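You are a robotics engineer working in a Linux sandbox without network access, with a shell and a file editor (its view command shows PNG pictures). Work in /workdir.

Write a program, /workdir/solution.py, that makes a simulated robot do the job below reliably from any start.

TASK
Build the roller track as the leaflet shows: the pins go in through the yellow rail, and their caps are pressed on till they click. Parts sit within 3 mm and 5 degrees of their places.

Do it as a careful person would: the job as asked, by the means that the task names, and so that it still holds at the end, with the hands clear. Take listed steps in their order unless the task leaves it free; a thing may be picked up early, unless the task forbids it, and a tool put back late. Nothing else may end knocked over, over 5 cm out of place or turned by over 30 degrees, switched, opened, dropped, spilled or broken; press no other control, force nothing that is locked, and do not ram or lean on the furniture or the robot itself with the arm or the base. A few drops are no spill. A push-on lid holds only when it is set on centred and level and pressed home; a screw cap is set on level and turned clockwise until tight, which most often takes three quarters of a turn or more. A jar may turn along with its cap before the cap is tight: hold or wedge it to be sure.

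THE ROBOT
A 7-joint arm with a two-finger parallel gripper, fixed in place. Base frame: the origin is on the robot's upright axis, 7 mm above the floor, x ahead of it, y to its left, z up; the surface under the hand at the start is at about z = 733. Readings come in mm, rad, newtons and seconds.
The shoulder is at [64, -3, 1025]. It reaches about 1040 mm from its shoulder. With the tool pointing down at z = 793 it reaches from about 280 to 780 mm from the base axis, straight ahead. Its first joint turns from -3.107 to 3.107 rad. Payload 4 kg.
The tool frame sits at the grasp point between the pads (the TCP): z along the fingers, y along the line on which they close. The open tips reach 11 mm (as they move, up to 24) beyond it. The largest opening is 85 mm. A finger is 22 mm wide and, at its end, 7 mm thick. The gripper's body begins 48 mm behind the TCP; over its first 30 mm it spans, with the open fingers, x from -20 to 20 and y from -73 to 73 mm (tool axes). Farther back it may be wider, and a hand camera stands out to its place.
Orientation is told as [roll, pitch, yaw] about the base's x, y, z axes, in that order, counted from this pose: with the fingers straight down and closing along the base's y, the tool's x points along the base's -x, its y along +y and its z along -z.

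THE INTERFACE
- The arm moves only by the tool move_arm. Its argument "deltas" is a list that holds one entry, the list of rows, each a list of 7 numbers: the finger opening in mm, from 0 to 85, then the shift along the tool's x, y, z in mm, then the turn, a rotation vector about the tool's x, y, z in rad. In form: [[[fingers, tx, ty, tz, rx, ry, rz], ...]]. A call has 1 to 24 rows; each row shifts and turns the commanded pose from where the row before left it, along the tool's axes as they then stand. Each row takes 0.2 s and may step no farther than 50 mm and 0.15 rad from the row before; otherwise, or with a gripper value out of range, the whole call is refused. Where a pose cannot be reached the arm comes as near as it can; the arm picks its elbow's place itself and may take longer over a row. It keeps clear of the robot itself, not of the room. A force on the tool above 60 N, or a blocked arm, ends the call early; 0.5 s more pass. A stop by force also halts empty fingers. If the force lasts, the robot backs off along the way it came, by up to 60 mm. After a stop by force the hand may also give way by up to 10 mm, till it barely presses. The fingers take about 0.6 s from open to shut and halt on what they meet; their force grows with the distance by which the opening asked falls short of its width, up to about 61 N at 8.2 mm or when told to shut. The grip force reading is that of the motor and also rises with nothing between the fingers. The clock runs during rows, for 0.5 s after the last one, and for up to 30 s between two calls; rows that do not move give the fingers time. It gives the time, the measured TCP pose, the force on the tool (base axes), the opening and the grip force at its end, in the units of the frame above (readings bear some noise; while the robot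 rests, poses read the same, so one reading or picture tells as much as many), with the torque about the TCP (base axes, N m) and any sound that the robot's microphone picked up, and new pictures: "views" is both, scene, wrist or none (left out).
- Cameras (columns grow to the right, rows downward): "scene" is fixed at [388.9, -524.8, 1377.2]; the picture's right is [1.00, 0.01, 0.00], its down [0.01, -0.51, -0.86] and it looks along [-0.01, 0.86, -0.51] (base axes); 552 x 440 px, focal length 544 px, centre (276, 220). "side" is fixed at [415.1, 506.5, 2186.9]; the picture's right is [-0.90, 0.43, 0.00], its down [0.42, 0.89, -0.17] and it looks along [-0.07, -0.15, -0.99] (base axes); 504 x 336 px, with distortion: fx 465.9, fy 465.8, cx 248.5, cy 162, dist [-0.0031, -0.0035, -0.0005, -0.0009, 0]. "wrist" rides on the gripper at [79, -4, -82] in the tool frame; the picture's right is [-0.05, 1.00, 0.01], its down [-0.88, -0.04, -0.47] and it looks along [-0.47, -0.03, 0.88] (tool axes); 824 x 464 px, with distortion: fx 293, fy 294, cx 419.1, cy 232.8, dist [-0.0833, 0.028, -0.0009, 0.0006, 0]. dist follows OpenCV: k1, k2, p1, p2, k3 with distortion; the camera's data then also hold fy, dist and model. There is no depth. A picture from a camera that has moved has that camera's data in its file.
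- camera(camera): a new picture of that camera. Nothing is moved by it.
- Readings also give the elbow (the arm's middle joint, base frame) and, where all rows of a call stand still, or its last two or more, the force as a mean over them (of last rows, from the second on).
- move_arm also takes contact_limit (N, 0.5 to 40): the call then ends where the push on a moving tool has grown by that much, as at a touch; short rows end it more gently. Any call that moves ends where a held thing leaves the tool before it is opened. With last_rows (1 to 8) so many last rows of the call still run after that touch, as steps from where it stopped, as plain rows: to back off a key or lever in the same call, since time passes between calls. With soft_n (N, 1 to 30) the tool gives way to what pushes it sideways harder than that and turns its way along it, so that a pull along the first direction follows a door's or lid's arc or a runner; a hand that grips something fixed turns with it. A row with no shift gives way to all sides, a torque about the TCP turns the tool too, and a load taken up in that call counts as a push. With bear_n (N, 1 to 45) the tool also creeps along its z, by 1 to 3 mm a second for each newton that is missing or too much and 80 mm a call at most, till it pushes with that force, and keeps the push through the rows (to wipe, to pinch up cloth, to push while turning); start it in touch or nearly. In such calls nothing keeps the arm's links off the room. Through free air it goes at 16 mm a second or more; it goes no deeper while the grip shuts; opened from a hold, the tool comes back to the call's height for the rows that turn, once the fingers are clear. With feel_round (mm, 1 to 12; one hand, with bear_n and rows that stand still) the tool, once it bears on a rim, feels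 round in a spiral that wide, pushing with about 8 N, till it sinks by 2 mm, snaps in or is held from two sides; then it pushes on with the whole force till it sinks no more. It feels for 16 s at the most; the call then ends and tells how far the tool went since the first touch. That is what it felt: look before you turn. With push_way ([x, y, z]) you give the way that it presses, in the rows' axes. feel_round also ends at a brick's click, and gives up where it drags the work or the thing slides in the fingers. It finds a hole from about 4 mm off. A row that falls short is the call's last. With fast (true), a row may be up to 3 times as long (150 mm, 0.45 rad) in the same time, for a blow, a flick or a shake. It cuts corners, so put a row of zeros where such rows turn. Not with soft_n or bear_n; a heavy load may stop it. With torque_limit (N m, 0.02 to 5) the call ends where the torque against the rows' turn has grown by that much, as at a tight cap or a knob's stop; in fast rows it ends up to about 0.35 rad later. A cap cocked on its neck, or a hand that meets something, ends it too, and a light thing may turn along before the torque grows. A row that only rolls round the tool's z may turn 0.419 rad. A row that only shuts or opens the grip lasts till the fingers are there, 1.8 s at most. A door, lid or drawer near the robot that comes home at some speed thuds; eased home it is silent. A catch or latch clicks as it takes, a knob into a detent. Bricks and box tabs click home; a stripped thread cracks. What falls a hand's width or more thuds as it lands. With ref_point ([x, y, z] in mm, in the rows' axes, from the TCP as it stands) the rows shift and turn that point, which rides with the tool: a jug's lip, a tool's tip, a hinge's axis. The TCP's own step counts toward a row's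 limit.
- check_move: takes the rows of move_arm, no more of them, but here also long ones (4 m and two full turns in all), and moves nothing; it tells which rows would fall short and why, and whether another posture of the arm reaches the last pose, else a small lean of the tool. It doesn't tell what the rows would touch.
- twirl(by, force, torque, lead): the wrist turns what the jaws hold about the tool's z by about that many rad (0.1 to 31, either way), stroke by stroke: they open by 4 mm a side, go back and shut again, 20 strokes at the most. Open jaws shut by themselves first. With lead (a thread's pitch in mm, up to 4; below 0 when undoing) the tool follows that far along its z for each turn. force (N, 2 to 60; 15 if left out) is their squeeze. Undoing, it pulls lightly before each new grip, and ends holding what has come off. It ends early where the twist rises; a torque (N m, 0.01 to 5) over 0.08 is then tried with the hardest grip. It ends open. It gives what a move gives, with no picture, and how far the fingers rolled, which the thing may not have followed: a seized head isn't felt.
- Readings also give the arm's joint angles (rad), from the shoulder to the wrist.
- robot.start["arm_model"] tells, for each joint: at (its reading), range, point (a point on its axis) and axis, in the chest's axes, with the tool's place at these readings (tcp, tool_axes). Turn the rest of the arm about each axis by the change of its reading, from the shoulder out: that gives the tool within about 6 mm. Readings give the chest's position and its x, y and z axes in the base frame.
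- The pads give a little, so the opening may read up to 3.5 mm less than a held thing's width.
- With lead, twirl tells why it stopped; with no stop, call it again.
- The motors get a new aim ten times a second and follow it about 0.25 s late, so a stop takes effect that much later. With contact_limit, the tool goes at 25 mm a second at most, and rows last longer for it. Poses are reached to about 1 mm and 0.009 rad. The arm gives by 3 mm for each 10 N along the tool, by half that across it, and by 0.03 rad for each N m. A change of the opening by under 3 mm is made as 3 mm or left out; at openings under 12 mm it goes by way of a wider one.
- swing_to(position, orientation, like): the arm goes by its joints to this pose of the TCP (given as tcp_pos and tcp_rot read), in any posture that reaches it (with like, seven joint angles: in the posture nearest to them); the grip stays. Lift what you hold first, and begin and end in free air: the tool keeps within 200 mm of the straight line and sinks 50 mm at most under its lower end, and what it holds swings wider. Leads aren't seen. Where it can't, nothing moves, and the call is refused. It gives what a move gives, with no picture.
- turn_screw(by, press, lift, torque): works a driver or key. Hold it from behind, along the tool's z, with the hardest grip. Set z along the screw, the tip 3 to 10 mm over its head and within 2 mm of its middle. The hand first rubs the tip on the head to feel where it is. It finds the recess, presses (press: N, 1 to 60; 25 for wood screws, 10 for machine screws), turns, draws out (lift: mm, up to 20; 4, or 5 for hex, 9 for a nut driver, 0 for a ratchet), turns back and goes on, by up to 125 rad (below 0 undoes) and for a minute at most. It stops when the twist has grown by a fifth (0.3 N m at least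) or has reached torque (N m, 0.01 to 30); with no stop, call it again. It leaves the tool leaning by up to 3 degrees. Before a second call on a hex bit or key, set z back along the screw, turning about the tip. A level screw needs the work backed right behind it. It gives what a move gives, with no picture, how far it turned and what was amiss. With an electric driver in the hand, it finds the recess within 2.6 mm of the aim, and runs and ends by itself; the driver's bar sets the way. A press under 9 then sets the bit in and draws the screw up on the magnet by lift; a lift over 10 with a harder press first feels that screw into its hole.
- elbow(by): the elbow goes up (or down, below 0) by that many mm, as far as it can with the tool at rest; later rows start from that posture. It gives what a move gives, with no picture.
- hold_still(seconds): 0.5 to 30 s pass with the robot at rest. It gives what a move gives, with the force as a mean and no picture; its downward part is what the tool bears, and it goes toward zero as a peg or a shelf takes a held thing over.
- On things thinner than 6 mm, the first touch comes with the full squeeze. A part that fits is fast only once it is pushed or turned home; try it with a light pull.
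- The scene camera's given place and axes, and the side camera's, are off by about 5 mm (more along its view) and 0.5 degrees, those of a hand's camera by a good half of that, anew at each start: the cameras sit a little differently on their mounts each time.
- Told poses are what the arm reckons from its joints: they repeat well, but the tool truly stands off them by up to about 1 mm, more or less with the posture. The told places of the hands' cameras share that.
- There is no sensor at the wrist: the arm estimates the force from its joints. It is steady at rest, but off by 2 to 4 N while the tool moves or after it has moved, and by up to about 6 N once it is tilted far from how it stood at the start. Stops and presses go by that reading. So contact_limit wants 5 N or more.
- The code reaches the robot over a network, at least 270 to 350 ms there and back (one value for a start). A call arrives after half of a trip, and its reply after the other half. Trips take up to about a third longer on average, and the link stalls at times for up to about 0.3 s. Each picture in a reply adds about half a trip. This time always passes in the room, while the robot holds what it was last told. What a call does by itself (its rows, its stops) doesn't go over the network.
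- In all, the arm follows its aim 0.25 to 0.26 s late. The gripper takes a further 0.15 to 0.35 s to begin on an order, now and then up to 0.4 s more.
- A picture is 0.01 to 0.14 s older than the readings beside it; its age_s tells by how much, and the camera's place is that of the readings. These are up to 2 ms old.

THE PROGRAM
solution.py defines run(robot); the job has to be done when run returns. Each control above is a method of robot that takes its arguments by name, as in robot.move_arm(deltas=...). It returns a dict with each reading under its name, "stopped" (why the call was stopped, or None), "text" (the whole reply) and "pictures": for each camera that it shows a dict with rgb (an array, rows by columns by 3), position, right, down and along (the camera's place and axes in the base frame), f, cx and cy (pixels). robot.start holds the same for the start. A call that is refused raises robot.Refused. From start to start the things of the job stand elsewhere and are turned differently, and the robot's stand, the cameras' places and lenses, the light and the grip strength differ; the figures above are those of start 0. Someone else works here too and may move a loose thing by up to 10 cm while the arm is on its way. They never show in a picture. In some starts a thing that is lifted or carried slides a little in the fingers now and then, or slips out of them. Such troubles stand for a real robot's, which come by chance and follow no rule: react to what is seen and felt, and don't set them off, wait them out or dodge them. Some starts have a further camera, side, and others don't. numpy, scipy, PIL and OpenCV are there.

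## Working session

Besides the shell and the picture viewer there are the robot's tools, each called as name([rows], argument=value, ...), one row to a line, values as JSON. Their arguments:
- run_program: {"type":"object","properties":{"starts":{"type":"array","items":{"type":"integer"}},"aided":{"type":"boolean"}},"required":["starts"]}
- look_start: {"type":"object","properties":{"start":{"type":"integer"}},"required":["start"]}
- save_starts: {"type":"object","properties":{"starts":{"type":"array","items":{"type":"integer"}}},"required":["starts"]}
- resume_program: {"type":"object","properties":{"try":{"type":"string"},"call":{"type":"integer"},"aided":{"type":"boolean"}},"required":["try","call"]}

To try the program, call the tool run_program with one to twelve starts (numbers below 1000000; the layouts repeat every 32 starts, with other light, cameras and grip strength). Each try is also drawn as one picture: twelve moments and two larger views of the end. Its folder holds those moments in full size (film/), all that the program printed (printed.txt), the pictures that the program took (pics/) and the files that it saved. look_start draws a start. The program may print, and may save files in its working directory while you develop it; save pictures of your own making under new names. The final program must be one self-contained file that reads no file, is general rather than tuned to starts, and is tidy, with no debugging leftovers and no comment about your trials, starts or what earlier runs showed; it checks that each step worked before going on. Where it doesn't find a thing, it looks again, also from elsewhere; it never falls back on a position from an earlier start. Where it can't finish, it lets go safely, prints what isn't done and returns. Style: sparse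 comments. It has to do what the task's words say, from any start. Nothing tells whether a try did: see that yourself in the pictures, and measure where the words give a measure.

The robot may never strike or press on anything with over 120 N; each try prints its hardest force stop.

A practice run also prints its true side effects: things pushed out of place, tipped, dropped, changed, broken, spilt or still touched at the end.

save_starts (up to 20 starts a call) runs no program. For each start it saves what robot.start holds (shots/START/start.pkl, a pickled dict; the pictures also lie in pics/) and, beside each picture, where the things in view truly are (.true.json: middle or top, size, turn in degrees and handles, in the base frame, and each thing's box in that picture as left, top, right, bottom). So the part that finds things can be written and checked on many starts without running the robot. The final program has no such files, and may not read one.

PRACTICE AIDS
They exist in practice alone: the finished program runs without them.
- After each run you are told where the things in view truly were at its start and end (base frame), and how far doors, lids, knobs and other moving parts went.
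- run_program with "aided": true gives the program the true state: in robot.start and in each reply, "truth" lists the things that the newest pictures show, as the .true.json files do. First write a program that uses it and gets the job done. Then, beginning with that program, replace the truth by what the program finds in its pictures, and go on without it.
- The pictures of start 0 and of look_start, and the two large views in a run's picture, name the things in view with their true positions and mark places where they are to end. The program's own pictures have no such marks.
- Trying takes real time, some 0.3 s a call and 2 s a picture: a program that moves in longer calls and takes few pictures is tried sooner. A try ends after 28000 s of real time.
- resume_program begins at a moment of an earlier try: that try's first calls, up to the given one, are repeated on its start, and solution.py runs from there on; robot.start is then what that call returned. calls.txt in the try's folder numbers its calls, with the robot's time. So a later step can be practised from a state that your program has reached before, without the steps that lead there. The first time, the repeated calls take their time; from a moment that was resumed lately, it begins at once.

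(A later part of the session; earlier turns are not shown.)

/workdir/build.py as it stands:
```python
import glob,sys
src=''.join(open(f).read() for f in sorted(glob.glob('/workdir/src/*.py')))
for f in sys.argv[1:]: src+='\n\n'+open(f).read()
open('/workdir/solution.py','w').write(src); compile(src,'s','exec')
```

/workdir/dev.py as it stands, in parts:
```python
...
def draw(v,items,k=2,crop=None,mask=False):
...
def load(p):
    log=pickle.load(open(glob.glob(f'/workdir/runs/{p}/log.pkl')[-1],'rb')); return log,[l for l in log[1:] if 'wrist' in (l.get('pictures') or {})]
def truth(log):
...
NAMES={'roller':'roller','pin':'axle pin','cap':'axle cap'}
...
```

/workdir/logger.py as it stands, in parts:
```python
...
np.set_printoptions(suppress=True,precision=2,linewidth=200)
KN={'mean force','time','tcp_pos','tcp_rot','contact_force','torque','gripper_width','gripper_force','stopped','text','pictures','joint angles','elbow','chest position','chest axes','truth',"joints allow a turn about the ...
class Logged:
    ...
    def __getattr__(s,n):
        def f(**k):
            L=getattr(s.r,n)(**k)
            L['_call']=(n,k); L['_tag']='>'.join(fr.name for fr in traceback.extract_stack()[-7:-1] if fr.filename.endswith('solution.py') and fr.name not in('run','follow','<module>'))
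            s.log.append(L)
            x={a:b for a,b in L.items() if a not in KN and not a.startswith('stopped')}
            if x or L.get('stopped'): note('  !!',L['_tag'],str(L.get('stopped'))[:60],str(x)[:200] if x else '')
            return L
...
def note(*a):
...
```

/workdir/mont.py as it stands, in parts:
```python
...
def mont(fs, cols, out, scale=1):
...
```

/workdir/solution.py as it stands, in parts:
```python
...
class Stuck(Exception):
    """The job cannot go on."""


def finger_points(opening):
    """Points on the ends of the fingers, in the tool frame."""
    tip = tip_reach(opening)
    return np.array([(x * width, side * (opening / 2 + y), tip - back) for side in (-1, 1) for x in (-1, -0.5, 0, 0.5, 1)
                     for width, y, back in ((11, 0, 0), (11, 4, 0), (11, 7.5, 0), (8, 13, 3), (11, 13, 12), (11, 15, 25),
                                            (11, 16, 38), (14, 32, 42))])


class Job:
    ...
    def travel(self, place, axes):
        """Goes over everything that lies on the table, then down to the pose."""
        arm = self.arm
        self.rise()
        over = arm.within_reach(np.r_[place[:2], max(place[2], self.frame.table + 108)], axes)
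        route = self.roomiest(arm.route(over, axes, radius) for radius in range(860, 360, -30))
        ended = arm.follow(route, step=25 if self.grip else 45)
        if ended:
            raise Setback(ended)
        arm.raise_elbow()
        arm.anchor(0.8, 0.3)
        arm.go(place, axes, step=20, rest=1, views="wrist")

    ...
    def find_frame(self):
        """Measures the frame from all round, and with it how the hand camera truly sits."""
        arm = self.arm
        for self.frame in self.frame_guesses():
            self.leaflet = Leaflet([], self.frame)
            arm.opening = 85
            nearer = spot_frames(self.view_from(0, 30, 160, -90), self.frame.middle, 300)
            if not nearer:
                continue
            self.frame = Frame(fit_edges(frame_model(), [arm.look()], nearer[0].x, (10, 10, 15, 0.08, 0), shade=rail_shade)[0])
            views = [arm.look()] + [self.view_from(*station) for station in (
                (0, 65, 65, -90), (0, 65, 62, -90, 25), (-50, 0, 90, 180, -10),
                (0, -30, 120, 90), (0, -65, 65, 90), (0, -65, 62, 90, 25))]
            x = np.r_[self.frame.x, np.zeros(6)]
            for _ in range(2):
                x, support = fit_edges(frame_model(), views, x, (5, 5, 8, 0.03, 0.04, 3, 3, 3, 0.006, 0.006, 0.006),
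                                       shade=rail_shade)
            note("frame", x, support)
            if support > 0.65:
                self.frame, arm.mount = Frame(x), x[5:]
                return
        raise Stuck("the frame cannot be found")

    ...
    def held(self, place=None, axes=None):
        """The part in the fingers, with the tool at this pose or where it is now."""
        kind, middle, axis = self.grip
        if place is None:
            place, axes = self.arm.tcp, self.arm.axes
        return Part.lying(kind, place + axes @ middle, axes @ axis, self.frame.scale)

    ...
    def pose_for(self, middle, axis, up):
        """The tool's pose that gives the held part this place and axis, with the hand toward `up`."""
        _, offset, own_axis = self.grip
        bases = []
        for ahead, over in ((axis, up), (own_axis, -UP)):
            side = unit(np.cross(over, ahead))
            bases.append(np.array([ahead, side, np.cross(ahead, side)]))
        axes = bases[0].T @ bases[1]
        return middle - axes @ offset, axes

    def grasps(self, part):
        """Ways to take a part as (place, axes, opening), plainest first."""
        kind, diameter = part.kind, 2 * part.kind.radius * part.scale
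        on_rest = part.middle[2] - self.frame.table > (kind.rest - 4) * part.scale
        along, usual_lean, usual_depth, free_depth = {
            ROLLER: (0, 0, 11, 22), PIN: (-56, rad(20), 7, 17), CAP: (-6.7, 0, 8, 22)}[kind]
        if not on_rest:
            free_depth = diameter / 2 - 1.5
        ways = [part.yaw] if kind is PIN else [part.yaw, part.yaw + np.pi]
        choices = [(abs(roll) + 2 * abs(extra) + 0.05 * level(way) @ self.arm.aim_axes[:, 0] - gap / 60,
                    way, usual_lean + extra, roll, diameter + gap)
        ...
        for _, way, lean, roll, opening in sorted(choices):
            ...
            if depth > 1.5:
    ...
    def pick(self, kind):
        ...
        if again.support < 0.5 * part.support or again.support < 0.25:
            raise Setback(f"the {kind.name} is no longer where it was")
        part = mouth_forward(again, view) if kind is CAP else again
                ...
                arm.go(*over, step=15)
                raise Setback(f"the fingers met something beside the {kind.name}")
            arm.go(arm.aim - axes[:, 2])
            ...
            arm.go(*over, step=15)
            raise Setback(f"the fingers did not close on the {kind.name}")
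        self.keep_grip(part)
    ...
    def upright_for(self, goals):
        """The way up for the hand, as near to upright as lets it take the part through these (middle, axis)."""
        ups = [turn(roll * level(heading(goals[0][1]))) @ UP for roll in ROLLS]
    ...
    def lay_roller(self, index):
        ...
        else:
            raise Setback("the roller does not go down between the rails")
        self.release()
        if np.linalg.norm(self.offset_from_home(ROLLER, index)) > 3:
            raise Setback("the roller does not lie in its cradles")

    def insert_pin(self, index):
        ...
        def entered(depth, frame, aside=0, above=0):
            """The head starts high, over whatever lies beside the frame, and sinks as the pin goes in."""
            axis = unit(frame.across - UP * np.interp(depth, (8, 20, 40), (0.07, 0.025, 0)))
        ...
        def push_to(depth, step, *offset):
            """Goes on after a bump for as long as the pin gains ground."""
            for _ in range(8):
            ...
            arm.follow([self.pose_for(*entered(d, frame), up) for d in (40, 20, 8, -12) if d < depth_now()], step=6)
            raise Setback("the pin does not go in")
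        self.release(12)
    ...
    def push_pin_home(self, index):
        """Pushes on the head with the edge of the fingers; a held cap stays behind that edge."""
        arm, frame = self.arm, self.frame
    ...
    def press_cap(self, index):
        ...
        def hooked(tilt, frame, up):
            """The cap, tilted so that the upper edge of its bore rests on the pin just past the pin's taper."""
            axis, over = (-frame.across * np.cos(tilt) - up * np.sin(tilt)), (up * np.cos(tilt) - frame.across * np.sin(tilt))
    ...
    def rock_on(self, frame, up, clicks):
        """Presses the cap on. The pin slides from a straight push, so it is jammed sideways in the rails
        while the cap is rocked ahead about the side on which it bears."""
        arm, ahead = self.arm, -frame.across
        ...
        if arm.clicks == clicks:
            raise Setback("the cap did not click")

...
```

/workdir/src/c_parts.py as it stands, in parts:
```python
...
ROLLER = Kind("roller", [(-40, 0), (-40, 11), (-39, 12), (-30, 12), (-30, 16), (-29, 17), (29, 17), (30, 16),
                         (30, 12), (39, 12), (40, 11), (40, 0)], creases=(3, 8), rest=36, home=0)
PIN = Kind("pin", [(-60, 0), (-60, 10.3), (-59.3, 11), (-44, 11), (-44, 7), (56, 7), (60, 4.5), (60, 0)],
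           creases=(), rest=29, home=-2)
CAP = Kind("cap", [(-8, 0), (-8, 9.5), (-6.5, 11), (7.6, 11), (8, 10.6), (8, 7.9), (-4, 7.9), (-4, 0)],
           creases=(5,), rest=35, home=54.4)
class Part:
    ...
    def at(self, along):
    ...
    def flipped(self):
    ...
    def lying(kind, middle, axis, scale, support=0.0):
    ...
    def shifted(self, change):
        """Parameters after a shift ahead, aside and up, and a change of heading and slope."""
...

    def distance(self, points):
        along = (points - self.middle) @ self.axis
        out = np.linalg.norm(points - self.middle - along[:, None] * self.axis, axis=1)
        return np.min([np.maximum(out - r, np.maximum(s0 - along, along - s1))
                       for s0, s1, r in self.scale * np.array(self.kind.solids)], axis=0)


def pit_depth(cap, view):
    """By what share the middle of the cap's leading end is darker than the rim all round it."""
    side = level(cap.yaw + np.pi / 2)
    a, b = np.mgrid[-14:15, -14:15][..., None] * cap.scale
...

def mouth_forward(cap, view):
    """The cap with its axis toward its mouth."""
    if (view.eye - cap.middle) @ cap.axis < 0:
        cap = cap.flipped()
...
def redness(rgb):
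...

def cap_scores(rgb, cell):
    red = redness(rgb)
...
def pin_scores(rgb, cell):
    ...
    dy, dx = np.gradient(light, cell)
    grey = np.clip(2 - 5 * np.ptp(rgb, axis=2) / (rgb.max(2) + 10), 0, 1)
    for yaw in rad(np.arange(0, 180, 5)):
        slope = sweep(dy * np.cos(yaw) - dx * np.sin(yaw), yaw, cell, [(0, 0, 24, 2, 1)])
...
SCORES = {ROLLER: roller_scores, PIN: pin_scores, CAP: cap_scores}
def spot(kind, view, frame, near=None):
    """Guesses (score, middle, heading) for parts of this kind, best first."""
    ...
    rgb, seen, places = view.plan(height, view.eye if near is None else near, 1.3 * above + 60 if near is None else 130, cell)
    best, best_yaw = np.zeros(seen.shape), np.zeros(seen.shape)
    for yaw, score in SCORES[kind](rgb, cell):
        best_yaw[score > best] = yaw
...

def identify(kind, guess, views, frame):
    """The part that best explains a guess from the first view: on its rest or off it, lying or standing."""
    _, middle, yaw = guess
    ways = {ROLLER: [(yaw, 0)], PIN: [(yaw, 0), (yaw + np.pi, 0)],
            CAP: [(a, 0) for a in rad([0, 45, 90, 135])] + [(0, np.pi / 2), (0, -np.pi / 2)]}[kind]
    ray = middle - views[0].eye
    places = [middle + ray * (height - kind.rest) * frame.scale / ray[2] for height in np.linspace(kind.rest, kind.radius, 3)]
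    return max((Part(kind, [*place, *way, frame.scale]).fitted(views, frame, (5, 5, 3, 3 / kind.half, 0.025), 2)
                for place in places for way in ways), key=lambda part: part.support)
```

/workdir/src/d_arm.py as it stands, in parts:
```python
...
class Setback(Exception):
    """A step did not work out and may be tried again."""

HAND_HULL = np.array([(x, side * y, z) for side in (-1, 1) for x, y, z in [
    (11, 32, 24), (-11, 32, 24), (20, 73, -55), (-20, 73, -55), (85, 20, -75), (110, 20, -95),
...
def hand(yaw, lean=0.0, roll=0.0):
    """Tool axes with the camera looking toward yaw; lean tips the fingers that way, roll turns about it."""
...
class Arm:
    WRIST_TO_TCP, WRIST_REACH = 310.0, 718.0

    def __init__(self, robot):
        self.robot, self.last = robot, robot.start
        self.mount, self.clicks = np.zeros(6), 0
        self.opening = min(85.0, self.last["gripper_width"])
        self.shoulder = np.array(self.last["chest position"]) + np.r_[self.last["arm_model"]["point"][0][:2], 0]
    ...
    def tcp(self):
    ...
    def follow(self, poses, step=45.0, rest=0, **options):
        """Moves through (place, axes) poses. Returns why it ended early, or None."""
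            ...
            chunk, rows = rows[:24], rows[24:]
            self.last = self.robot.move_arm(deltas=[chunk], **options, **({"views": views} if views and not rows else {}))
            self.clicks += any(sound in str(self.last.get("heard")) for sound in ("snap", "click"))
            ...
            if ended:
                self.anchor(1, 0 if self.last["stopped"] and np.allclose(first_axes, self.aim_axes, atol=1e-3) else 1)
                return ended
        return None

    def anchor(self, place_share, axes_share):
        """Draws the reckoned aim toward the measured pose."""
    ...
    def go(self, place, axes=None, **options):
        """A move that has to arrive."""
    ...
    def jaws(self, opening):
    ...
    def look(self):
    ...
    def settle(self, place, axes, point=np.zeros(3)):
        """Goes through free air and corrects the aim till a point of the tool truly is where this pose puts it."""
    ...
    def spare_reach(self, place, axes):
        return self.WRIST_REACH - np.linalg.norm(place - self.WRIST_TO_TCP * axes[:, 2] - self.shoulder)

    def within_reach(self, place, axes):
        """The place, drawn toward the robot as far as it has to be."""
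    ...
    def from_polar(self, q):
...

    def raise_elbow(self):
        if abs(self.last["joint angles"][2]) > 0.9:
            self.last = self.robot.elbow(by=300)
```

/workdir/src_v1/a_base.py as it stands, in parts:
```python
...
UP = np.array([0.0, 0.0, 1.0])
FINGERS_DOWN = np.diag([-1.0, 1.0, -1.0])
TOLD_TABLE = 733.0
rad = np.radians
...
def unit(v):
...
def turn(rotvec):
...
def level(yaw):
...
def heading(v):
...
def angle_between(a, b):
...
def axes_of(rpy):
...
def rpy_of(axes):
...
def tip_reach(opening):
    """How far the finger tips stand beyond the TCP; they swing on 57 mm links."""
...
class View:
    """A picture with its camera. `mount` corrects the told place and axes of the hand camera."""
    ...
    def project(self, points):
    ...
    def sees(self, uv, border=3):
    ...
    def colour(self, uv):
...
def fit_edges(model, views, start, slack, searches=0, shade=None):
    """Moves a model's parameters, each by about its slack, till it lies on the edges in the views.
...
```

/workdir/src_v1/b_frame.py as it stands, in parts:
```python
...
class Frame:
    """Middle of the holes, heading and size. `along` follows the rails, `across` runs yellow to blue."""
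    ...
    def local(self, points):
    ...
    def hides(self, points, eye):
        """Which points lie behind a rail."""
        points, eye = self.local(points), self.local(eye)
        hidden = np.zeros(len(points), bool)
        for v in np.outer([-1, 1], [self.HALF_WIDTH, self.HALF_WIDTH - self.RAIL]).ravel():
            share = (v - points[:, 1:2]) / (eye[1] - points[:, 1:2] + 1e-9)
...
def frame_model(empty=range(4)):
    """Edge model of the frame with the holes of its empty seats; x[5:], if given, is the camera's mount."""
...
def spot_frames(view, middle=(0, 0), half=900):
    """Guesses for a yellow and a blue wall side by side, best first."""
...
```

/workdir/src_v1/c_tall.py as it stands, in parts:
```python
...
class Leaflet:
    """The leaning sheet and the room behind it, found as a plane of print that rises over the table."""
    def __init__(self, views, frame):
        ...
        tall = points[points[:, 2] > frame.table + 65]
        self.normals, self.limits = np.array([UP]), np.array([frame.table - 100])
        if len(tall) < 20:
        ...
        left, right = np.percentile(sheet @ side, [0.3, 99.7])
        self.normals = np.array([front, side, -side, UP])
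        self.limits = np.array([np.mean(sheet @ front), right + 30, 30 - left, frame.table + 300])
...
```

```bash
cd /workdir && cat >> dev.py <<'E'
def calib(p):
    log,_=load(p)
    f=f'/workdir/runs/{p}/cal.npy'
    if not os.path.exists(f):
        V=[View(l) for l in log[1:] if 'find_frame' in l['_tag'] and 'wrist' in (l.get('pictures') or {})][-7:]
        fr=spot_frames(V[0],V[0].tcp,300)[0]
        x=np.r_[fit_edges(frame_model(),V[:1],fr.x,(10,10,15,.08,0),shade=rail_shade)[0],np.zeros(6)]
        for _ in range(2): x,s=fit_edges(frame_model(),V,x,(5,5,8,.03,.04,3,3,3,.006,.006,.006),shade=rail_shade)
        np.save(f,x)
    x=np.load(f); return log,Frame(x),x[5:]
E
cat > paths.py <<'E'
from dev import *
ims=[]
for p in sys.argv[1:]:
    log,fr,m=calib(p)
    V=[View(l,mount=m) for l in log[1:] if 'survey' in l['_tag'] and 'wrist' in (l.get('pictures') or {})][:6]
    u,v=np.mgrid[300:-300:-1.6,500:-500:-1.6]
    P=fr.middle+u[...,None]*fr.along+v[...,None]*fr.across; P[...,2]=fr.table
    im=np.zeros(u.shape+(3,)); best=np.full(u.shape,1e9)
    for w in V:
        uv=w.project(P); d=np.linalg.norm(P-w.eye,axis=2); ok=w.sees(uv)&(d<best)
        im[ok]=w.colour(uv)[ok]; best[ok]=d[ok]
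    im=np.ascontiguousarray(im[...,::-1].clip(0,255).astype(np.uint8))
    px=lambda q:(int((500-(q-fr.middle)@fr.across)/1.6),int((300-(q-fr.middle)@fr.along)/1.6))
    for a,l in zip(log,log[1:]):
        if l['_call'][0]=='move_arm' and any(k in l['_tag'] for k in('lay_roller>travel','insert_pin>travel','press_cap>travel')):
            q=np.array(a['tcp_pos']); ax=axes_of(a['tcp_rot'])
            for r in l['_call'][1]['deltas'][0]:
                n=q+ax@np.array(r[1:4]); ax=ax@turn(r[4:]); cv2.line(im,px(q),px(n),(0,255,0),1); q=n
    cv2.putText(im,p,(5,20),0,.6,(0,255,255),2); ims.append(im)
mont(ims,2,'v/a.png')
E
python3 paths.py 018_start35 018_start44 018_start73 018_start82 018_start88 017_start26
```

```text
(no output)
```

View /workdir/v/a.png

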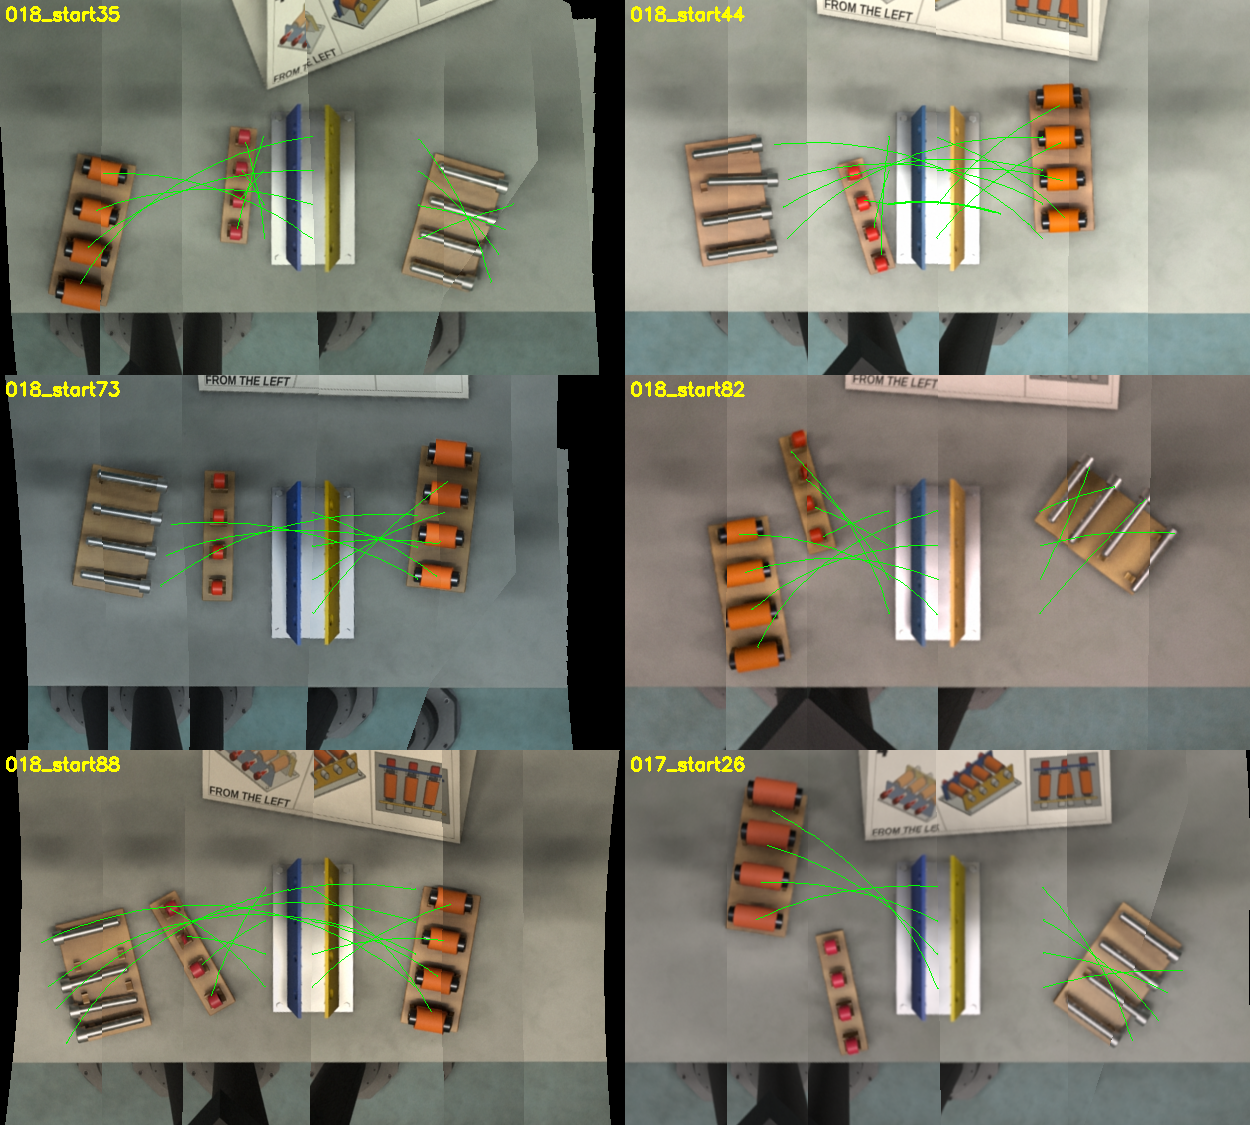

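```bash
cd /workdir && cat > x2.py <<'E'
def run(robot):
    arm=Arm(robot)
    np.set_printoptions(suppress=True,precision=2)
    b0=heading(arm.tcp-arm.shoulder)
    for radius,b in ((400,b0),(380,b0+.5),(330,b0+.8)):
        place,axes=arm.from_polar(np.r_[radius,b,max(arm.tcp[2],TOLD_TABLE+320),-np.pi/2,0,0,0])
        try:
            L=robot.swing_to(position=place.tolist(),orientation=rpy_of(axes).tolist(),like=[b,.25,0,1.5,0,1.4,1.57])
            print('ok',radius,np.array(L['joint angles']),np.array(L['tcp_pos'])-place,L['time'],L['stopped']); break
        except robot.Refused as e: print('refused',radius,e)
E
python3 build.py x2.py
```

```text
(no output)
```

run_program(starts=[33,106], aided=true)

```text
start 33: the program ran to its end; ended at 7 s after 1 calls; force stops 0; side effects: none; picture: runs/020_start33/film.png
truly, at the start (base frame, mm): roller middle [684.0, -14.0, 782.0], turned 58.0 degrees; axle pin middle [290.0, 399.0, 775.0], turned -65.0 degrees; roller middle [716.0, 36.0, 782.0], turned 147.0 degrees; axle pin middle [331.0, 428.0, 775.0], turned -46.0 degrees; roller middle [749.0, 86.0, 782.0], turned 147.0 degrees; axle pin middle [372.0, 457.0, 775.0], turned -65.0 degrees; roller middle [782.0, 137.0, 782.0], turned -124.0 degrees; axle pin middle [414.0, 485.0, 775.0], turned -46.0 degrees; axle cap middle [418.0, 283.0, 781.0], turned -84.0 degrees; axle cap middle [448.0, 317.0, 781.0], turned -134.0 degrees; axle cap middle [479.0, 351.0, 781.0], turned -138.0 degrees; axle cap middle [509.0, 385.0, 781.0], turned 158.0 degrees
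truly, at the end (base frame, mm): roller middle [684.0, -14.0, 782.0], turned 58.0 degrees; axle pin middle [290.0, 399.0, 775.0], turned -65.0 degrees; roller middle [716.0, 36.0, 782.0], turned 147.0 degrees; axle pin middle [331.0, 428.0, 775.0], turned -46.0 degrees; roller middle [749.0, 86.0, 782.0], turned 147.0 degrees; axle pin middle [372.0, 457.0, 775.0], turned -65.0 degrees; roller middle [782.0, 137.0, 782.0], turned -124.0 degrees; axle pin middle [414.0, 485.0, 775.0], turned -46.0 degrees; axle cap middle [418.0, 283.0, 781.0], turned -84.0 degrees; axle cap middle [448.0, 317.0, 781.0], turned -134.0 degrees; axle cap middle [479.0, 351.0, 781.0], turned -138.0 degrees; axle cap middle [509.0, 385.0, 781.0], turned 158.0 degrees
ok 400 [-0.02  0.2   0.03  1.41 -0.01  1.52  1.58] [ 0.43 -0.51 -0.2 ] 6.5 None

start 106: the program ran to its end; ended at 5 s after 1 calls; force stops 0; side effects: none; picture: runs/020_start106/film.png
truly, at the start (base frame, mm): roller middle [691.0, 57.0, 779.0], turned -147.0 degrees; axle pin middle [238.0, 492.0, 773.0], turned 96.0 degrees; roller middle [643.0, 25.0, 779.0], turned 33.0 degrees; axle pin middle [193.0, 476.0, 773.0], turned 109.0 degrees; roller middle [595.0, -7.0, 779.0], turned -145.0 degrees; axle pin middle [147.0, 461.0, 773.0], turned 109.0 degrees; roller middle [547.0, -38.0, 779.0], turned 33.0 degrees; axle pin middle [98.0, 460.0, 773.0], turned -159.0 degrees; axle cap middle [298.0, 387.0, 777.0], turned -122.0 degrees; axle cap middle [322.0, 427.0, 777.0], turned -122.0 degrees; axle cap middle [347.0, 466.0, 777.0], turned -122.0 degrees; axle cap middle [372.0, 506.0, 777.0], turned -122.0 degrees; roller board middle [619.0, 9.0, 759.0], turned 124.0 degrees
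truly, at the end (base frame, mm): roller middle [691.0, 57.0, 779.0], turned -147.0 degrees; axle pin middle [238.0, 492.0, 773.0], turned 96.0 degrees; roller middle [643.0, 25.0, 779.0], turned 33.0 degrees; axle pin middle [193.0, 476.0, 773.0], turned 109.0 degrees; roller middle [595.0, -7.0, 779.0], turned -145.0 degrees; axle pin middle [147.0, 461.0, 773.0], turned 109.0 degrees; roller middle [547.0, -38.0, 779.0], turned 33.0 degrees; axle pin middle [98.0, 460.0, 773.0], turned -159.0 degrees; axle cap middle [298.0, 387.0, 777.0], turned -122.0 degrees; axle cap middle [322.0, 427.0, 777.0], turned -122.0 degrees; axle cap middle [347.0, 466.0, 777.0], turned -122.0 degrees; axle cap middle [372.0, 506.0, 777.0], turned -122.0 degrees; roller board middle [619.0, 9.0, 759.0], turned 124.0 degrees
ok 400 [-0.02  0.21 -0.03  1.49  0.    1.44  1.57] [-0.3  0.3  0.3] 4.9 None
```

```bash
cd /workdir && cat >> dev.py <<'E'
import re
KINDS={'roller':ROLLER,'pin':PIN,'cap':CAP}
def looks(p):
    log,fr,m=calib(p)
    for line in open(f'/workdir/runs/{p}/notes.txt'):
        g=re.match(r'#(\d+) seen (\w+) \[([^\]]*)\]',line)
        if g:
            i=int(g[1]); R=[l for l in log[1:i+1] if 'wrist' in (l.get('pictures') or {})][-3:]
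            T={tuple(t['centre']):t for r in R for t in r.get('truth',[]) if t['name']==NAMES[g[2]]}
            yield i,KINDS[g[2]],np.array(g[3].split(),float),[View(r,mount=m) for r in R],fr,list(T.values())
E
cat > t13.py <<'E'
from dev import *
ims=[]
for i,kind,mid,V,fr,T in looks('018_start73'):
    if i in (232,252):
        G=spot(kind,V[0],fr,mid); print(i,mid,[(round(g[0],2),g[1],round(g[2],2)) for g in G])
        p=identify(kind,G[0],V,fr); print(p.x,p.support)
        ims+=[draw(v,[(kind.model,p.x)],2,(v.project(p.middle),120,110)) for v in V]
mont(ims,3,'v/a.png')
E
python3 t13.py
```

```text
232 [518.  527.7 768.3] [(np.float64(0.2), array([534.  , 501.7 , 768.26]), np.float64(2.01))]
[533.45 503.98 767.16   2.12   0.     0.96] 0.39254624
252 [751.2 492.7 749.2] [(np.float64(0.16), array([741.2 , 482.7 , 768.26]), np.float64(2.18))]
[747.58 496.89 749.53   5.39  -0.     0.96] 0.5414371
```

View /workdir/v/a.png

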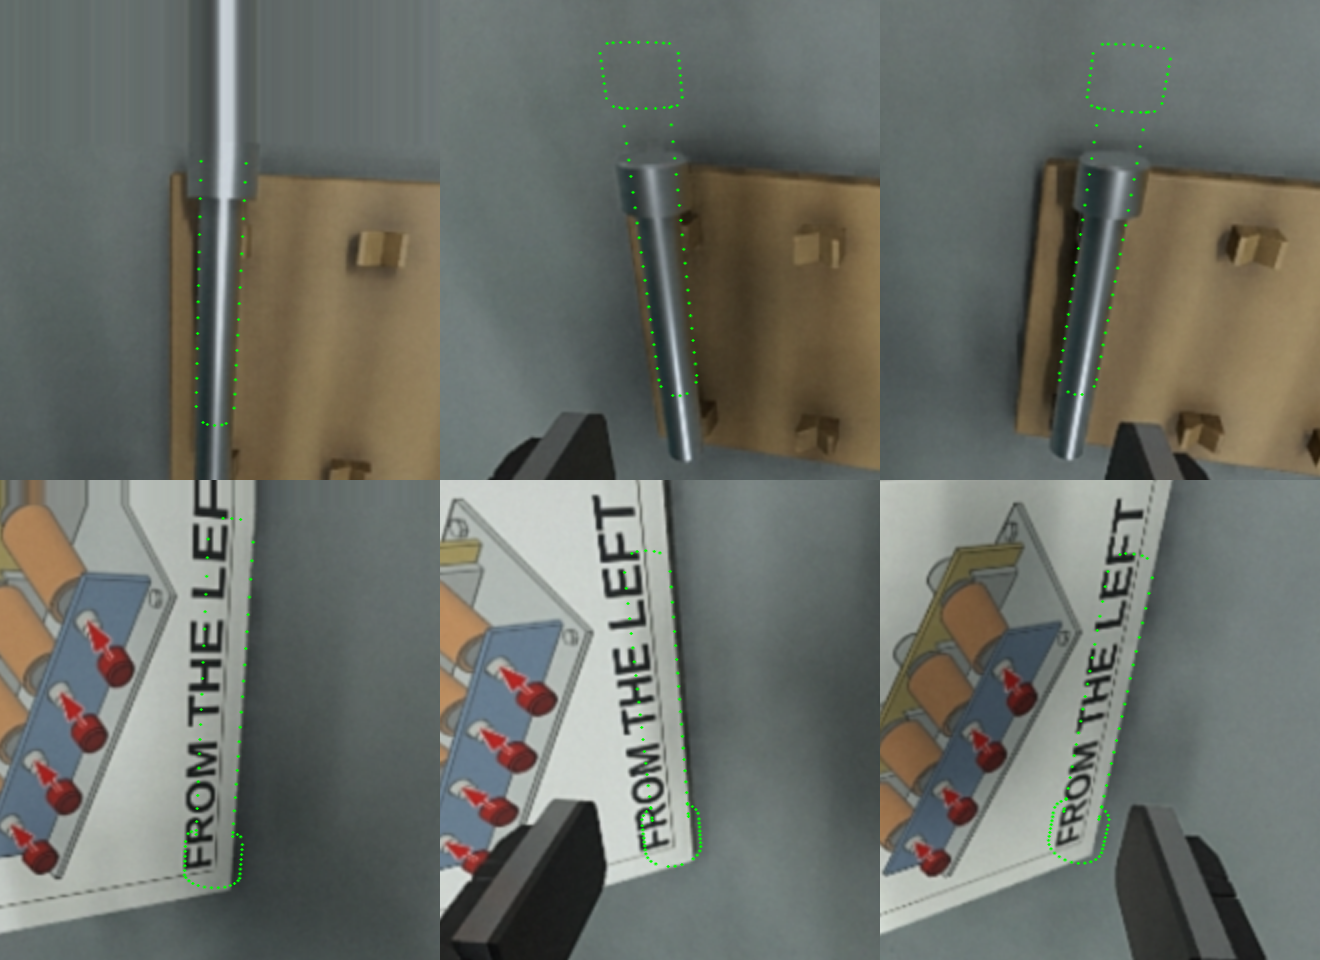

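```bash
cd /workdir && rm -rf src_v2 && cp -r src src_v2 && python3 - <<'E'
def sub(p,*pairs):
    s=open(p).read()
    for a,b in pairs:
        assert s.count(a)==1,(p,a,s.count(a))
        s=s.replace(a,b)
    open(p,'w').write(s)
def cut(p,a,b,new):
    s=open(p).read(); i=s.index(a); j=s.index(b,i) if b else len(s); open(p,'w').write(s[:i]+new+s[j:])

sub('src/b_frame.py',
('''        """Which points lie behind a rail."""
        points, eye = self.local(points), self.local(eye)
        hidden = np.zeros(len(points), bool)
''','''        """Which points lie behind a rail, or in the core of a seat."""
        points, eye = self.local(points), self.local(eye)
        u, v, z = np.abs(points.T)
        hidden = (u < self.HALF_LENGTH) & (v < self.HALF_WIDTH) & (np.hypot(u % self.PITCH - self.PITCH / 2, z) < 10)
'''),
('''    def distance(self, points):
        return (np.abs(self.local(points) + [0, 0, 40]) - [self.HALF_LENGTH, self.HALF_WIDTH, 57]).max(-1) * self.scale
''','''    def distance(self, points):
        """To the block that the finished track fills."""
        u, v, z = self.local(points).T
        return self.scale * np.max([abs(u) - self.HALF_LENGTH, abs(v) - self.HALF_WIDTH, z - 17], axis=0)

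    def rail_distance(self, points):
        u, v, z = self.local(points).T
        outside = abs(v) - self.HALF_WIDTH
        return self.scale * np.max([abs(u) - self.HALF_LENGTH, outside, -outside - self.RAIL, z - self.TOP], axis=0)
'''))

sub('src/c_parts.py',
('''        along = (points - self.middle) @ self.axis
        out = np.linalg.norm(points - self.middle - along[:, None] * self.axis, axis=1)
''','''        along = (points - self.middle) @ self.axis
        out = np.linalg.norm(np.cross(points - self.middle, self.axis), axis=-1)
'''),
('''    def distance(self, points):
        along''','''    def has_its_colour(self, views):
        spine = np.linspace(self.at(-0.6 * self.kind.half), self.at(0.6 * self.kind.half), 9)
        rgb = np.vstack([view.colour(view.project(spine)) for view in views])
        return np.median(greyness(rgb)) > 0.3 if self.kind is PIN else np.median(redness(rgb)) > 0.17

    def distance(self, points):
        along'''),
('''def mouth_forward(cap, view):
    """The cap with its axis toward its mouth."""
''','''def mouth_forward(cap, views):
    """The cap with its axis toward its mouth."""
    view = max(views, key=lambda view: abs(unit(view.eye - cap.middle) @ cap.axis) * view.sees(view.project(cap.middle), 20))
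'''),
('''def cap_scores(''','''def greyness(rgb):
    return np.clip(2 - 5 * np.ptp(rgb, axis=-1) / (rgb.max(-1) + 10), 0, 1)


def cap_scores('''),
('''    grey = np.clip(2 - 5 * np.ptp(rgb, axis=2) / (rgb.max(2) + 10), 0, 1)
''','''    grey = greyness(rgb)
'''),
('''    best, best_yaw = np.zeros(seen.shape), np.zeros(seen.shape)
    for yaw, score in SCORES''','''    if not seen.any():
        return []
    rgb[~seen] = np.median(rgb[seen], axis=0)
    best, best_yaw = np.zeros(seen.shape), np.zeros(seen.shape)
    for yaw, score in SCORES'''))
cut('src/c_parts.py','def identify(',None,'''def identify(kind, guess, views, frame):
    """The part that best explains a guess from the first view: on its rest, else wherever it may have fallen."""
    _, middle, yaw = guess
    eye = views[0].eye
    yaws = yaw + rad({ROLLER: [0], PIN: [0, 180], CAP: [0, 45, 90, 135]}[kind])

    def trials(heights, ways):
        return [Part(kind, [*eye + (middle - eye) * (frame.table + height * frame.scale - eye[2]) / (middle - eye)[2],
                            *way, frame.scale]) for height in heights for way in ways]

    def best_of(parts, slope_slack, so_far=()):
        slack = 5, 5, 4, 3 / kind.half, slope_slack
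        return max([*so_far] + [part.fitted(views, frame, slack, 2) for part in parts], key=lambda part: part.support)

    best = best_of(trials((kind.rest, kind.rest - 8), [(way, 0) for way in yaws]), 0.025)
    if best.support < 0.68:
        ways = [(way, slope) for way in yaws for slope in (0, 0.3, -0.3)]
        if kind is CAP:
            ways += [(0, np.pi / 2), (0, -np.pi / 2)]
        best = best_of(trials((11, 23, 36, 50, 65), ways), 0.12, [best])
        shifts = np.array([-0.6, -0.3, 0, 0.3, 0.6]) * kind.half
        best = best_of([Part(kind, part.shifted([shift, 0, 0, 0, 0])) for part in (best, best.flipped())
                        for shift in shifts], 0.06, [best])
    return best
''')

sub('src/d_arm.py',
('''HAND_HULL =''','''class Dropped(Setback):
    """The part has left the fingers."""


HAND_HULL ='''),
('''    WRIST_TO_TCP, WRIST_REACH = 310.0, 718.0''','''    UPPER_ARM, FOREARM, WRIST_TO_TCP = 421.0, 314.0, 310.0'''),
('''        self.mount, self.clicks = np.zeros(6), 0
''','''        self.mount, self.clicks, self.loaded = np.zeros(6), 0, False
'''),
('''                self.anchor(1, 0 if self.last["stopped"] and np.allclose(first_axes, self.aim_axes, atol=1e-3) else 1)
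                return ended
''','''                straight = "row's line" in ended and np.allclose(first_axes, self.aim_axes, atol=1e-3)
                self.anchor(1, 0 if straight else 1)
            if self.loaded and (self.width < self.opening + 2.5 or "left the tool" in str(ended)):
                self.loaded = False
                self.anchor(1, 1)
                raise Dropped("the part slipped out of the fingers")
            if ended:
                return ended
'''),
('''        return self.WRIST_REACH - np.linalg.norm(place - self.WRIST_TO_TCP * axes[:, 2] - self.shoulder)
''','''        """About how many millimetres are left before the elbow or the wrist comes to its end."""
        wrist = place - self.WRIST_TO_TCP * axes[:, 2] - self.shoulder
        span = np.linalg.norm(wrist)
        droop = np.arccos(np.clip((span ** 2 + self.FOREARM ** 2 - self.UPPER_ARM ** 2) / (2 * span * self.FOREARM), -1, 1))
        bend = angle_between(turn(droop * unit(np.cross(UP, wrist))) @ wrist, axes[:, 2])
        return min(self.UPPER_ARM + self.FOREARM - 17 - span, span - 260, 200 * (1.95 - bend))
'''),
('''    def raise_elbow(self):
        if abs(self.last["joint angles"][2]) > 0.9:
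            self.last = self.robot.elbow(by=300)
''','''    def raise_elbow(self):
        if abs(self.last["joint angles"][2]) > 0.9:
            self.last = self.robot.elbow(by=300)

    def take_posture(self, bearing):
        """Brings the empty hand high and near, with the elbow up and the wrist in the middle of its range."""
        self.follow([(np.r_[self.aim[:2], max(self.aim[2], TOLD_TABLE + 250)], self.aim_axes)])
        for radius in (400, 340, 460):
            place, axes = self.from_polar(np.r_[radius, bearing, TOLD_TABLE + 330, -np.pi / 2, 0, 0, 0])
            try:
                self.last = self.robot.swing_to(position=place.tolist(), orientation=rpy_of(axes).tolist(),
                                                like=[float(bearing), 0.25, 0, 1.5, 0, 1.4, 1.57])
            except self.robot.Refused:
                continue
            self.anchor(1, 1)
            return
'''))
E
cat > src/e_job.py <<'E'


# ---------------------------------------------------------------- the job

ROLLS = rad(sorted(range(-36, 37, 3), key=abs))
SEATS = (3, 2, 1, 0)


class BadGrip(Setback):
    """The part has to be put down and taken anew."""


class Stuck(Exception):
    """The job cannot go on."""


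def finger_points(opening):
    """Points on the ends of the fingers, in the tool frame."""
    tip = tip_reach(opening)
    sections = (11, 0, 0), (11, 4, 0), (11, 7.5, 0), (8, 13, 3), (11, 13, 12), (11, 15, 25), (11, 16, 38), (14, 32, 42)
    return np.array([(x * width, side * (opening / 2 + y), tip - back)
                     for side in (-1, 1) for x in np.linspace(-1, 1, 5) for width, y, back in sections])


def roomiest(plans, room):
    """The first plan with room enough, or else the one that lacks least."""
    tried = []
    for plan in plans:
        tried.append((room(plan), plan))
        if tried[-1][0] >= 0:
            break
    return max(tried, key=lambda entry: entry[0])[1]


class Job:
    def __init__(self, robot):
        self.robot, self.arm = robot, Arm(robot)
        self.frame = self.leaflet = self.overview = None
        self.measured = self.inspected = False
        self.grip = self.source = self.fallen = None
        self.tries_with_grip = 0
        self.guesses, self.neighbours, self.failed_grasps = {}, [], []
        self.done = {ROLLER: set(), PIN: set(), CAP: set()}
        self.shifted_pins = set()

    # ------------------------------------------------------------ getting about

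    def room(self, poses):
        """Millimetres to spare at these poses: in reach, and to the leaflet, the frame and the table."""
        spare = []
        for place, axes in poses:
            hull = place + HAND_HULL @ axes.T
            body = hull[HAND_HULL[:, 2] < 0]
            if self.arm.loaded:
                hull = np.vstack([hull, self.held(place, axes).at(self.grip[0].half + 10)])
            spare += [self.arm.spare_reach(place, axes), self.leaflet.distance(hull).min() - 10,
                      self.frame.distance(body).min() - 8, body[:, 2].min() - self.frame.table - 55]
        return min(spare)

    def rise(self):
        arm, height = self.arm, self.frame.table + 108
        if arm.aim[2] < height - 4:
            arm.go(arm.within_reach(np.r_[arm.aim[:2], height], arm.aim_axes), step=25)

    def travel(self, place, axes):
        """Goes over everything that lies on the table, then down to the pose."""
        arm = self.arm
        self.rise()
        over = arm.within_reach(np.r_[place[:2], max(place[2], self.frame.table + 108)], axes)
        route = roomiest((arm.route(over, axes, radius) for radius in range(860, 360, -30)), self.room)
        ended = arm.follow(route, step=25 if arm.loaded else 45)
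        if ended:
            raise Setback(ended)
        arm.raise_elbow()
        arm.anchor(0.8, 0.3)
        arm.go(place, axes, step=20, rest=1, views="wrist")

    def view_from(self, along, across, up, facing, lean=0):
        frame, arm = self.frame, self.arm
        axes = hand(frame.yaw + rad(facing), rad(lean))
        self.travel(arm.within_reach(frame.middle + np.array([along, across, up]) @ frame.axes, axes), axes)
        return arm.look()

    # ------------------------------------------------------------ finding things

    def frame_guesses(self):
        start, arm = self.robot.start, self.arm
        for camera in ("scene", "wrist", "side"):
            if camera in start["pictures"]:
                yield from spot_frames(View(start, camera))
        for bearing in rad([0, 45, 90, 135, 90, 45, 0, -45, -90, -135]):
            arm.take_posture(bearing)
            yield from spot_frames(arm.look())
            yield from spot_frames(View({**arm.last, **self.robot.camera(camera="scene")}, "scene"))

    def find_frame(self):
        """Measures the frame from all round, and with it how the hand camera truly sits."""
        arm = self.arm
        arm.opening = 85
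        arm.take_posture(heading(arm.tcp - arm.shoulder))
        for guess in self.frame_guesses():
            self.frame, self.leaflet = guess, Leaflet([], guess)
            views = [self.view_from(0, 30, 160, -90)]
            nearer = spot_frames(views[0], guess.middle, 300)
            if not nearer:
                continue
            self.frame = Frame(fit_edges(frame_model(), views, nearer[0].x, (10, 10, 15, 0.08, 0), shade=rail_shade)[0])
            views += [self.view_from(*station) for station in (
                (0, 65, 65, -90), (0, 65, 62, -90, 25), (-50, 0, 90, 180, -10),
                (0, -30, 120, 90), (0, -65, 65, 90), (0, -65, 62, 90, 25))]
            x, slack = np.r_[self.frame.x, np.zeros(6)], (5, 5, 8, 0.03, 0.04, 3, 3, 3, 0.006, 0.006, 0.006)
            for _ in range(2):
                x, support = fit_edges(frame_model(), views, x, slack, shade=rail_shade)
            note("frame", x, support)
            if support > 0.65:
                self.frame, arm.mount, self.measured = Frame(x), x[5:], True
                return
        raise Stuck("the frame cannot be found")

    def survey(self, along=0):
        self.arm.opening = 85
        stations = [(along, v, 210, 90 if v < 0 else -90, -5) for v in (-330, -200, -70, 70, 200, 330)]
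        if self.frame.local(self.arm.tcp)[1] > 0:
            stations.reverse()
        self.overview, self.guesses = [self.view_from(*station) for station in stations], {}
        leaflet = Leaflet(self.overview, self.frame)
        if leaflet.found:
            self.leaflet = leaflet

    def at_home(self, kind, index, frame=None):
        frame = frame or self.frame
        axis = -frame.across if kind is CAP else frame.across
        return Part.lying(kind, frame.seat(index, kind.home) - 0.5 * UP, axis, frame.scale)

    def fitted_parts(self, *kinds):
        return [self.at_home(kind, index) for kind in kinds or self.done for index in self.done[kind]]

    def seen_at_home(self, kind, index, views):
        home = self.at_home(kind, index)
        part = home.fitted(views, self.frame, (1.5, 0.7, 0, 0.01, 0), 0)
        note("home", kind.name, index, self.frame.axes @ (part.middle - home.middle), part.support)
        return (part.support > 0.35 and np.linalg.norm(part.middle - home.middle) < 3
                and (kind is PIN or part.has_its_colour(views)))

    def seat_of(self, part):
        """The seat in whose hole this pin is caught or on whose pin this cap sits, if any."""
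        across = {PIN: 1 - Frame.HALF_WIDTH, CAP: PIN.home + PIN.half - 2}.get(part.kind)
        return next((index for index in SEATS if across and part.distance(self.frame.seat(index, across)) < 0), None)

    def inspect(self):
        """Looks at the track from both sides and strikes off what is not in its place."""
        self.arm.opening = 85
        yellow, blue = self.view_from(0, -25, 85, 90), self.view_from(0, 25, 85, -90)
        caught = self.seat_of(self.fallen) if self.fallen else None
        for index in SEATS:
            if index in self.done[CAP] and not self.seen_at_home(CAP, index, [blue]):
                self.done[CAP].remove(index)
            if index in self.done[PIN] - self.done[CAP] and not self.seen_at_home(PIN, index, [yellow, blue]):
                self.shifted_pins.add(index)
            if self.seen_at_home(ROLLER, index, [yellow, blue]):
                self.done[ROLLER].add(index)
            elif index not in self.done[PIN] and index != caught:
                self.done[ROLLER].discard(index)
        self.inspected = True

    def spot_loose(self, kind, views, near=None):
        """Guesses for loose parts; the leaflet's pictures and the fitted parts are left out."""
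        guesses, red_parts = [], [] if kind is PIN else self.fitted_parts(ROLLER, CAP)
        for guess, view in sorted(((guess, view) for view in views for guess in spot(kind, view, self.frame, near)),
                                  key=lambda entry: -entry[0][0]):
            sight = guess[1] + np.arange(0, 40, 3)[:, None] * unit(view.eye - guess[1])
            taken = red_parts + [Part(kind, [*middle, yaw, 0, self.frame.scale]) for _, middle, yaw in guesses]
            if not self.leaflet.hides(guess[1], view.eye) and all(part.distance(sight).min() > 3 for part in taken):
                guesses.append(guess)
        return guesses

    def guess_from_overview(self, kind):
        """As many likely places as parts are wanted, nearest first, and two less likely ones."""
        shoulder, wanted = self.arm.shoulder, 4 - len(self.done[kind])
        guesses = [guess for guess in self.spot_loose(kind, self.overview) if np.linalg.norm(guess[1] - shoulder) < 950]
        likely = sorted(guesses[:wanted], key=lambda guess: np.linalg.norm(guess[1] - shoulder))
        if kind is CAP and len(likely) > 1:
            crosswise = heading(likely[0][1] - likely[-1][1]) + np.pi / 2
            likely = [(score, middle, crosswise) for score, middle, _ in likely]
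        if self.fallen and self.fallen.kind is kind:
            place = np.r_[self.fallen.middle[:2], self.frame.table + kind.rest]
            likely = [(1, place, self.fallen.yaw)] + sorted(likely, key=lambda guess: np.linalg.norm(guess[1] - place))
        note("guesses", kind.name, [(round(g[0], 2), g[1][:2]) for g in likely + guesses[wanted:wanted + 2]])
        return likely + guesses[wanted:wanted + 2]

    def look_over(self, kind, guess):
        """Views of a place, from nearly above and from both sides, and the loose parts that they show."""
        arm, (_, middle, yaw) = self.arm, guess
        stations = ([(30, 0, 135), (-20, 55, 105), (-20, -55, 105)] if kind is PIN else
                    [(55, 0, 100), (5, 50, 78), (5, -50, 78)])

        def poses(way, roll, spread):
            axes, lowest = hand(way, 0, roll), self.frame.table + 108 + 25 * abs(np.sin(roll))
            places = [middle + ahead * level(way) + spread * aside * level(way + np.pi / 2) - back * axes[:, 2]
                      for ahead, aside, back in stations]
            return [(place - axes[:, 2] * max(lowest - place[2], 0) / np.cos(roll), axes) for place in places]

        ways = sorted((yaw, yaw + np.pi), key=lambda way: level(way) @ arm.aim_axes[:, 0])
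        if self.frame.distance(middle) < 40:
            ways.sort(key=lambda way: level(way) @ self.frame.across * self.frame.local(middle)[1])
        arm.opening, views = 80, []
        for place, axes in roomiest((poses(way, roll, spread) for spread in (1, 0.7) for roll in ROLLS for way in ways),
                                    self.room):
            self.travel(arm.within_reach(place, axes), axes)
            views.append(arm.look())
        guesses = sorted(self.spot_loose(kind, views[:1], middle)[:5], key=lambda g: np.linalg.norm(g[1] - middle))
        parts = []
        for guess in guesses[:3] + [guess]:
            if all(other.distance(guess[1]) > 3 for other in parts):
                part = identify(kind, guess, views, self.frame)
                note("   id", round(guess[0], 2), part, part.has_its_colour(views)) if part.support < 0.62 else None
                if (part.support > 0.52 and part.has_its_colour(views) and self.leaflet.distance(part.middle) > 8
                        and all(other.distance(part.middle) > 0 for other in parts + self.fitted_parts(kind))):
                    parts.append(part)
        note("seen", kind.name, middle, parts)
        return views, parts

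    def find(self, kind):
        """A loose part that can be taken, and the views of it. Where the known places fail, it surveys anew."""
        for along in (None, 0, -90, 60):
            if along is not None:
                self.survey(along)
            if kind not in self.guesses:
                self.guesses[kind] = self.guess_from_overview(kind)
            guesses, put_off = self.guesses[kind], 0
            while guesses:
                guess = guesses.pop(0)
                views, parts = self.look_over(kind, guess)
                if not parts:
                    continue
                part, *self.neighbours = sorted(parts, key=lambda part: np.linalg.norm(part.middle - guess[1]))
                guesses[:] = [other for other in guesses if part.distance(other[1]) > 8]
                off_centre = np.hypot(*(part.middle - guess[1])[:2]) > 35
                spare = self.grasp_room(roomiest(self.grasps(part), self.grasp_room))
                if put_off < 4 and (off_centre or spare < 0 and self.neighbours):
                    put_off += 1
                    guesses.insert(0 if off_centre else 1, (1, part.middle, part.yaw))
                elif spare > -12:
                    return part, views
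        raise Stuck(f"no loose {kind.name} can be found within reach")

    # ------------------------------------------------------------ holding things

    def held(self, place=None, axes=None):
        """The part in the fingers, with the tool at this pose or where it is now."""
        kind, middle, axis = self.grip
        if place is None:
            place, axes = self.arm.tcp, self.arm.axes
        return Part.lying(kind, place + axes @ middle, axes @ axis, self.frame.scale)

    def keep_grip(self, part):
        self.grip = part.kind, (part.middle - self.arm.tcp) @ self.arm.axes, part.axis @ self.arm.axes

    def pose_for(self, middle, axis, up):
        """The tool's pose that gives the held part this place and axis, with the hand toward `up`."""
        _, offset, own_axis = self.grip
        bases = []
        for ahead, over in ((axis, up), (own_axis, -UP)):
            side = unit(np.cross(over, ahead))
            bases.append(np.array([ahead, side, np.cross(ahead, side)]))
        axes = bases[0].T @ bases[1]
        return middle - axes @ offset, axes

    def on_rest(self, part):
        return abs(part.middle[2] - self.frame.table - part.kind.rest * part.scale) < 4 and abs(part.slope) < 0.1

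    def grasps(self, part):
        """Ways to take a part as (place, axes, opening), plainest first."""
        kind, diameter = part.kind, 2 * part.kind.radius * part.scale
        opening = diameter + 8
        along, usual_lean, deepest, free_depth = {
            ROLLER: (0, 0, 11, 22), PIN: (-56, rad(20), 7, 17), CAP: (-6.7, 0, 8, 22)}[kind]
        if not self.on_rest(part):
            free_depth = diameter / 2 - 1.5
        ways = [(end.yaw, end.slope + usual_lean + extra, 2 * abs(extra))
                for end in ([part] if kind is PIN else [part, part.flipped()])
                for extra in rad([0, -6, 6, -12, 12, -20, 20, -30, 30, -40])]
        if kind is CAP and abs(part.slope) > 1.1:
            along, free_depth = 0, CAP.half * part.scale - 0.7
            ways = [(self.frame.yaw + way, lean, 0) for way in rad(np.arange(0, 360, 30)) for lean in rad([28, -28])]
        choices = [(cost + abs(roll) + 0.05 * level(way) @ self.arm.aim_axes[:, 0], way, lean, roll)
                   for way, lean, cost in ways for roll in ROLLS]
        for _, way, lean, roll in sorted(choices):
            corner = 11 * abs(np.sin(lean))
            depth = min(deepest, free_depth - corner - (opening / 2 + 9) * abs(np.sin(roll)))
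            if kind is CAP and self.on_rest(part):
                depth = min(depth, 3.8 - corner)
            if depth > 1.3:
                axes = turn(roll * part.axis) @ hand(way, lean)
                yield part.at(along) - (tip_reach(diameter) - depth) * axes[:, 2], axes, opening

    def grasp_room(self, grasp):
        place, axes, opening = grasp
        fingers = place + finger_points(opening) @ axes.T
        gaps = [self.frame.rail_distance(fingers)] + [part.distance(fingers) for part in self.neighbours + self.fitted_parts()]
        spare = min(self.room([(place, axes), (place - 50 * axes[:, 2], axes)]), np.min(gaps) - 1, 0)
        failures = sum(np.linalg.norm(place - old_place) < 6 and abs((axes * old_axes).sum(0)).min() > 0.99
                       for old_place, old_axes in self.failed_grasps)
        return spare - 3 * failures

    def pick(self, kind):
        arm = self.arm
        part, views = self.find(kind)
        self.guesses[kind].insert(0, (1, part.middle, part.yaw))
        if kind is CAP:
            part = mouth_forward(part, views)
        place, axes, opening = roomiest(self.grasps(part), self.grasp_room)
        arm.opening = opening + 16
        self.travel(place - 50 * axes[:, 2], axes)
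        views.append(arm.look())
        part = part.fitted(views, self.frame)
        again = part.fitted(views[-1:], self.frame, (0.5, 0.5, 0, 0, 0), 0)
        note("pick", kind.name, part, again.support)
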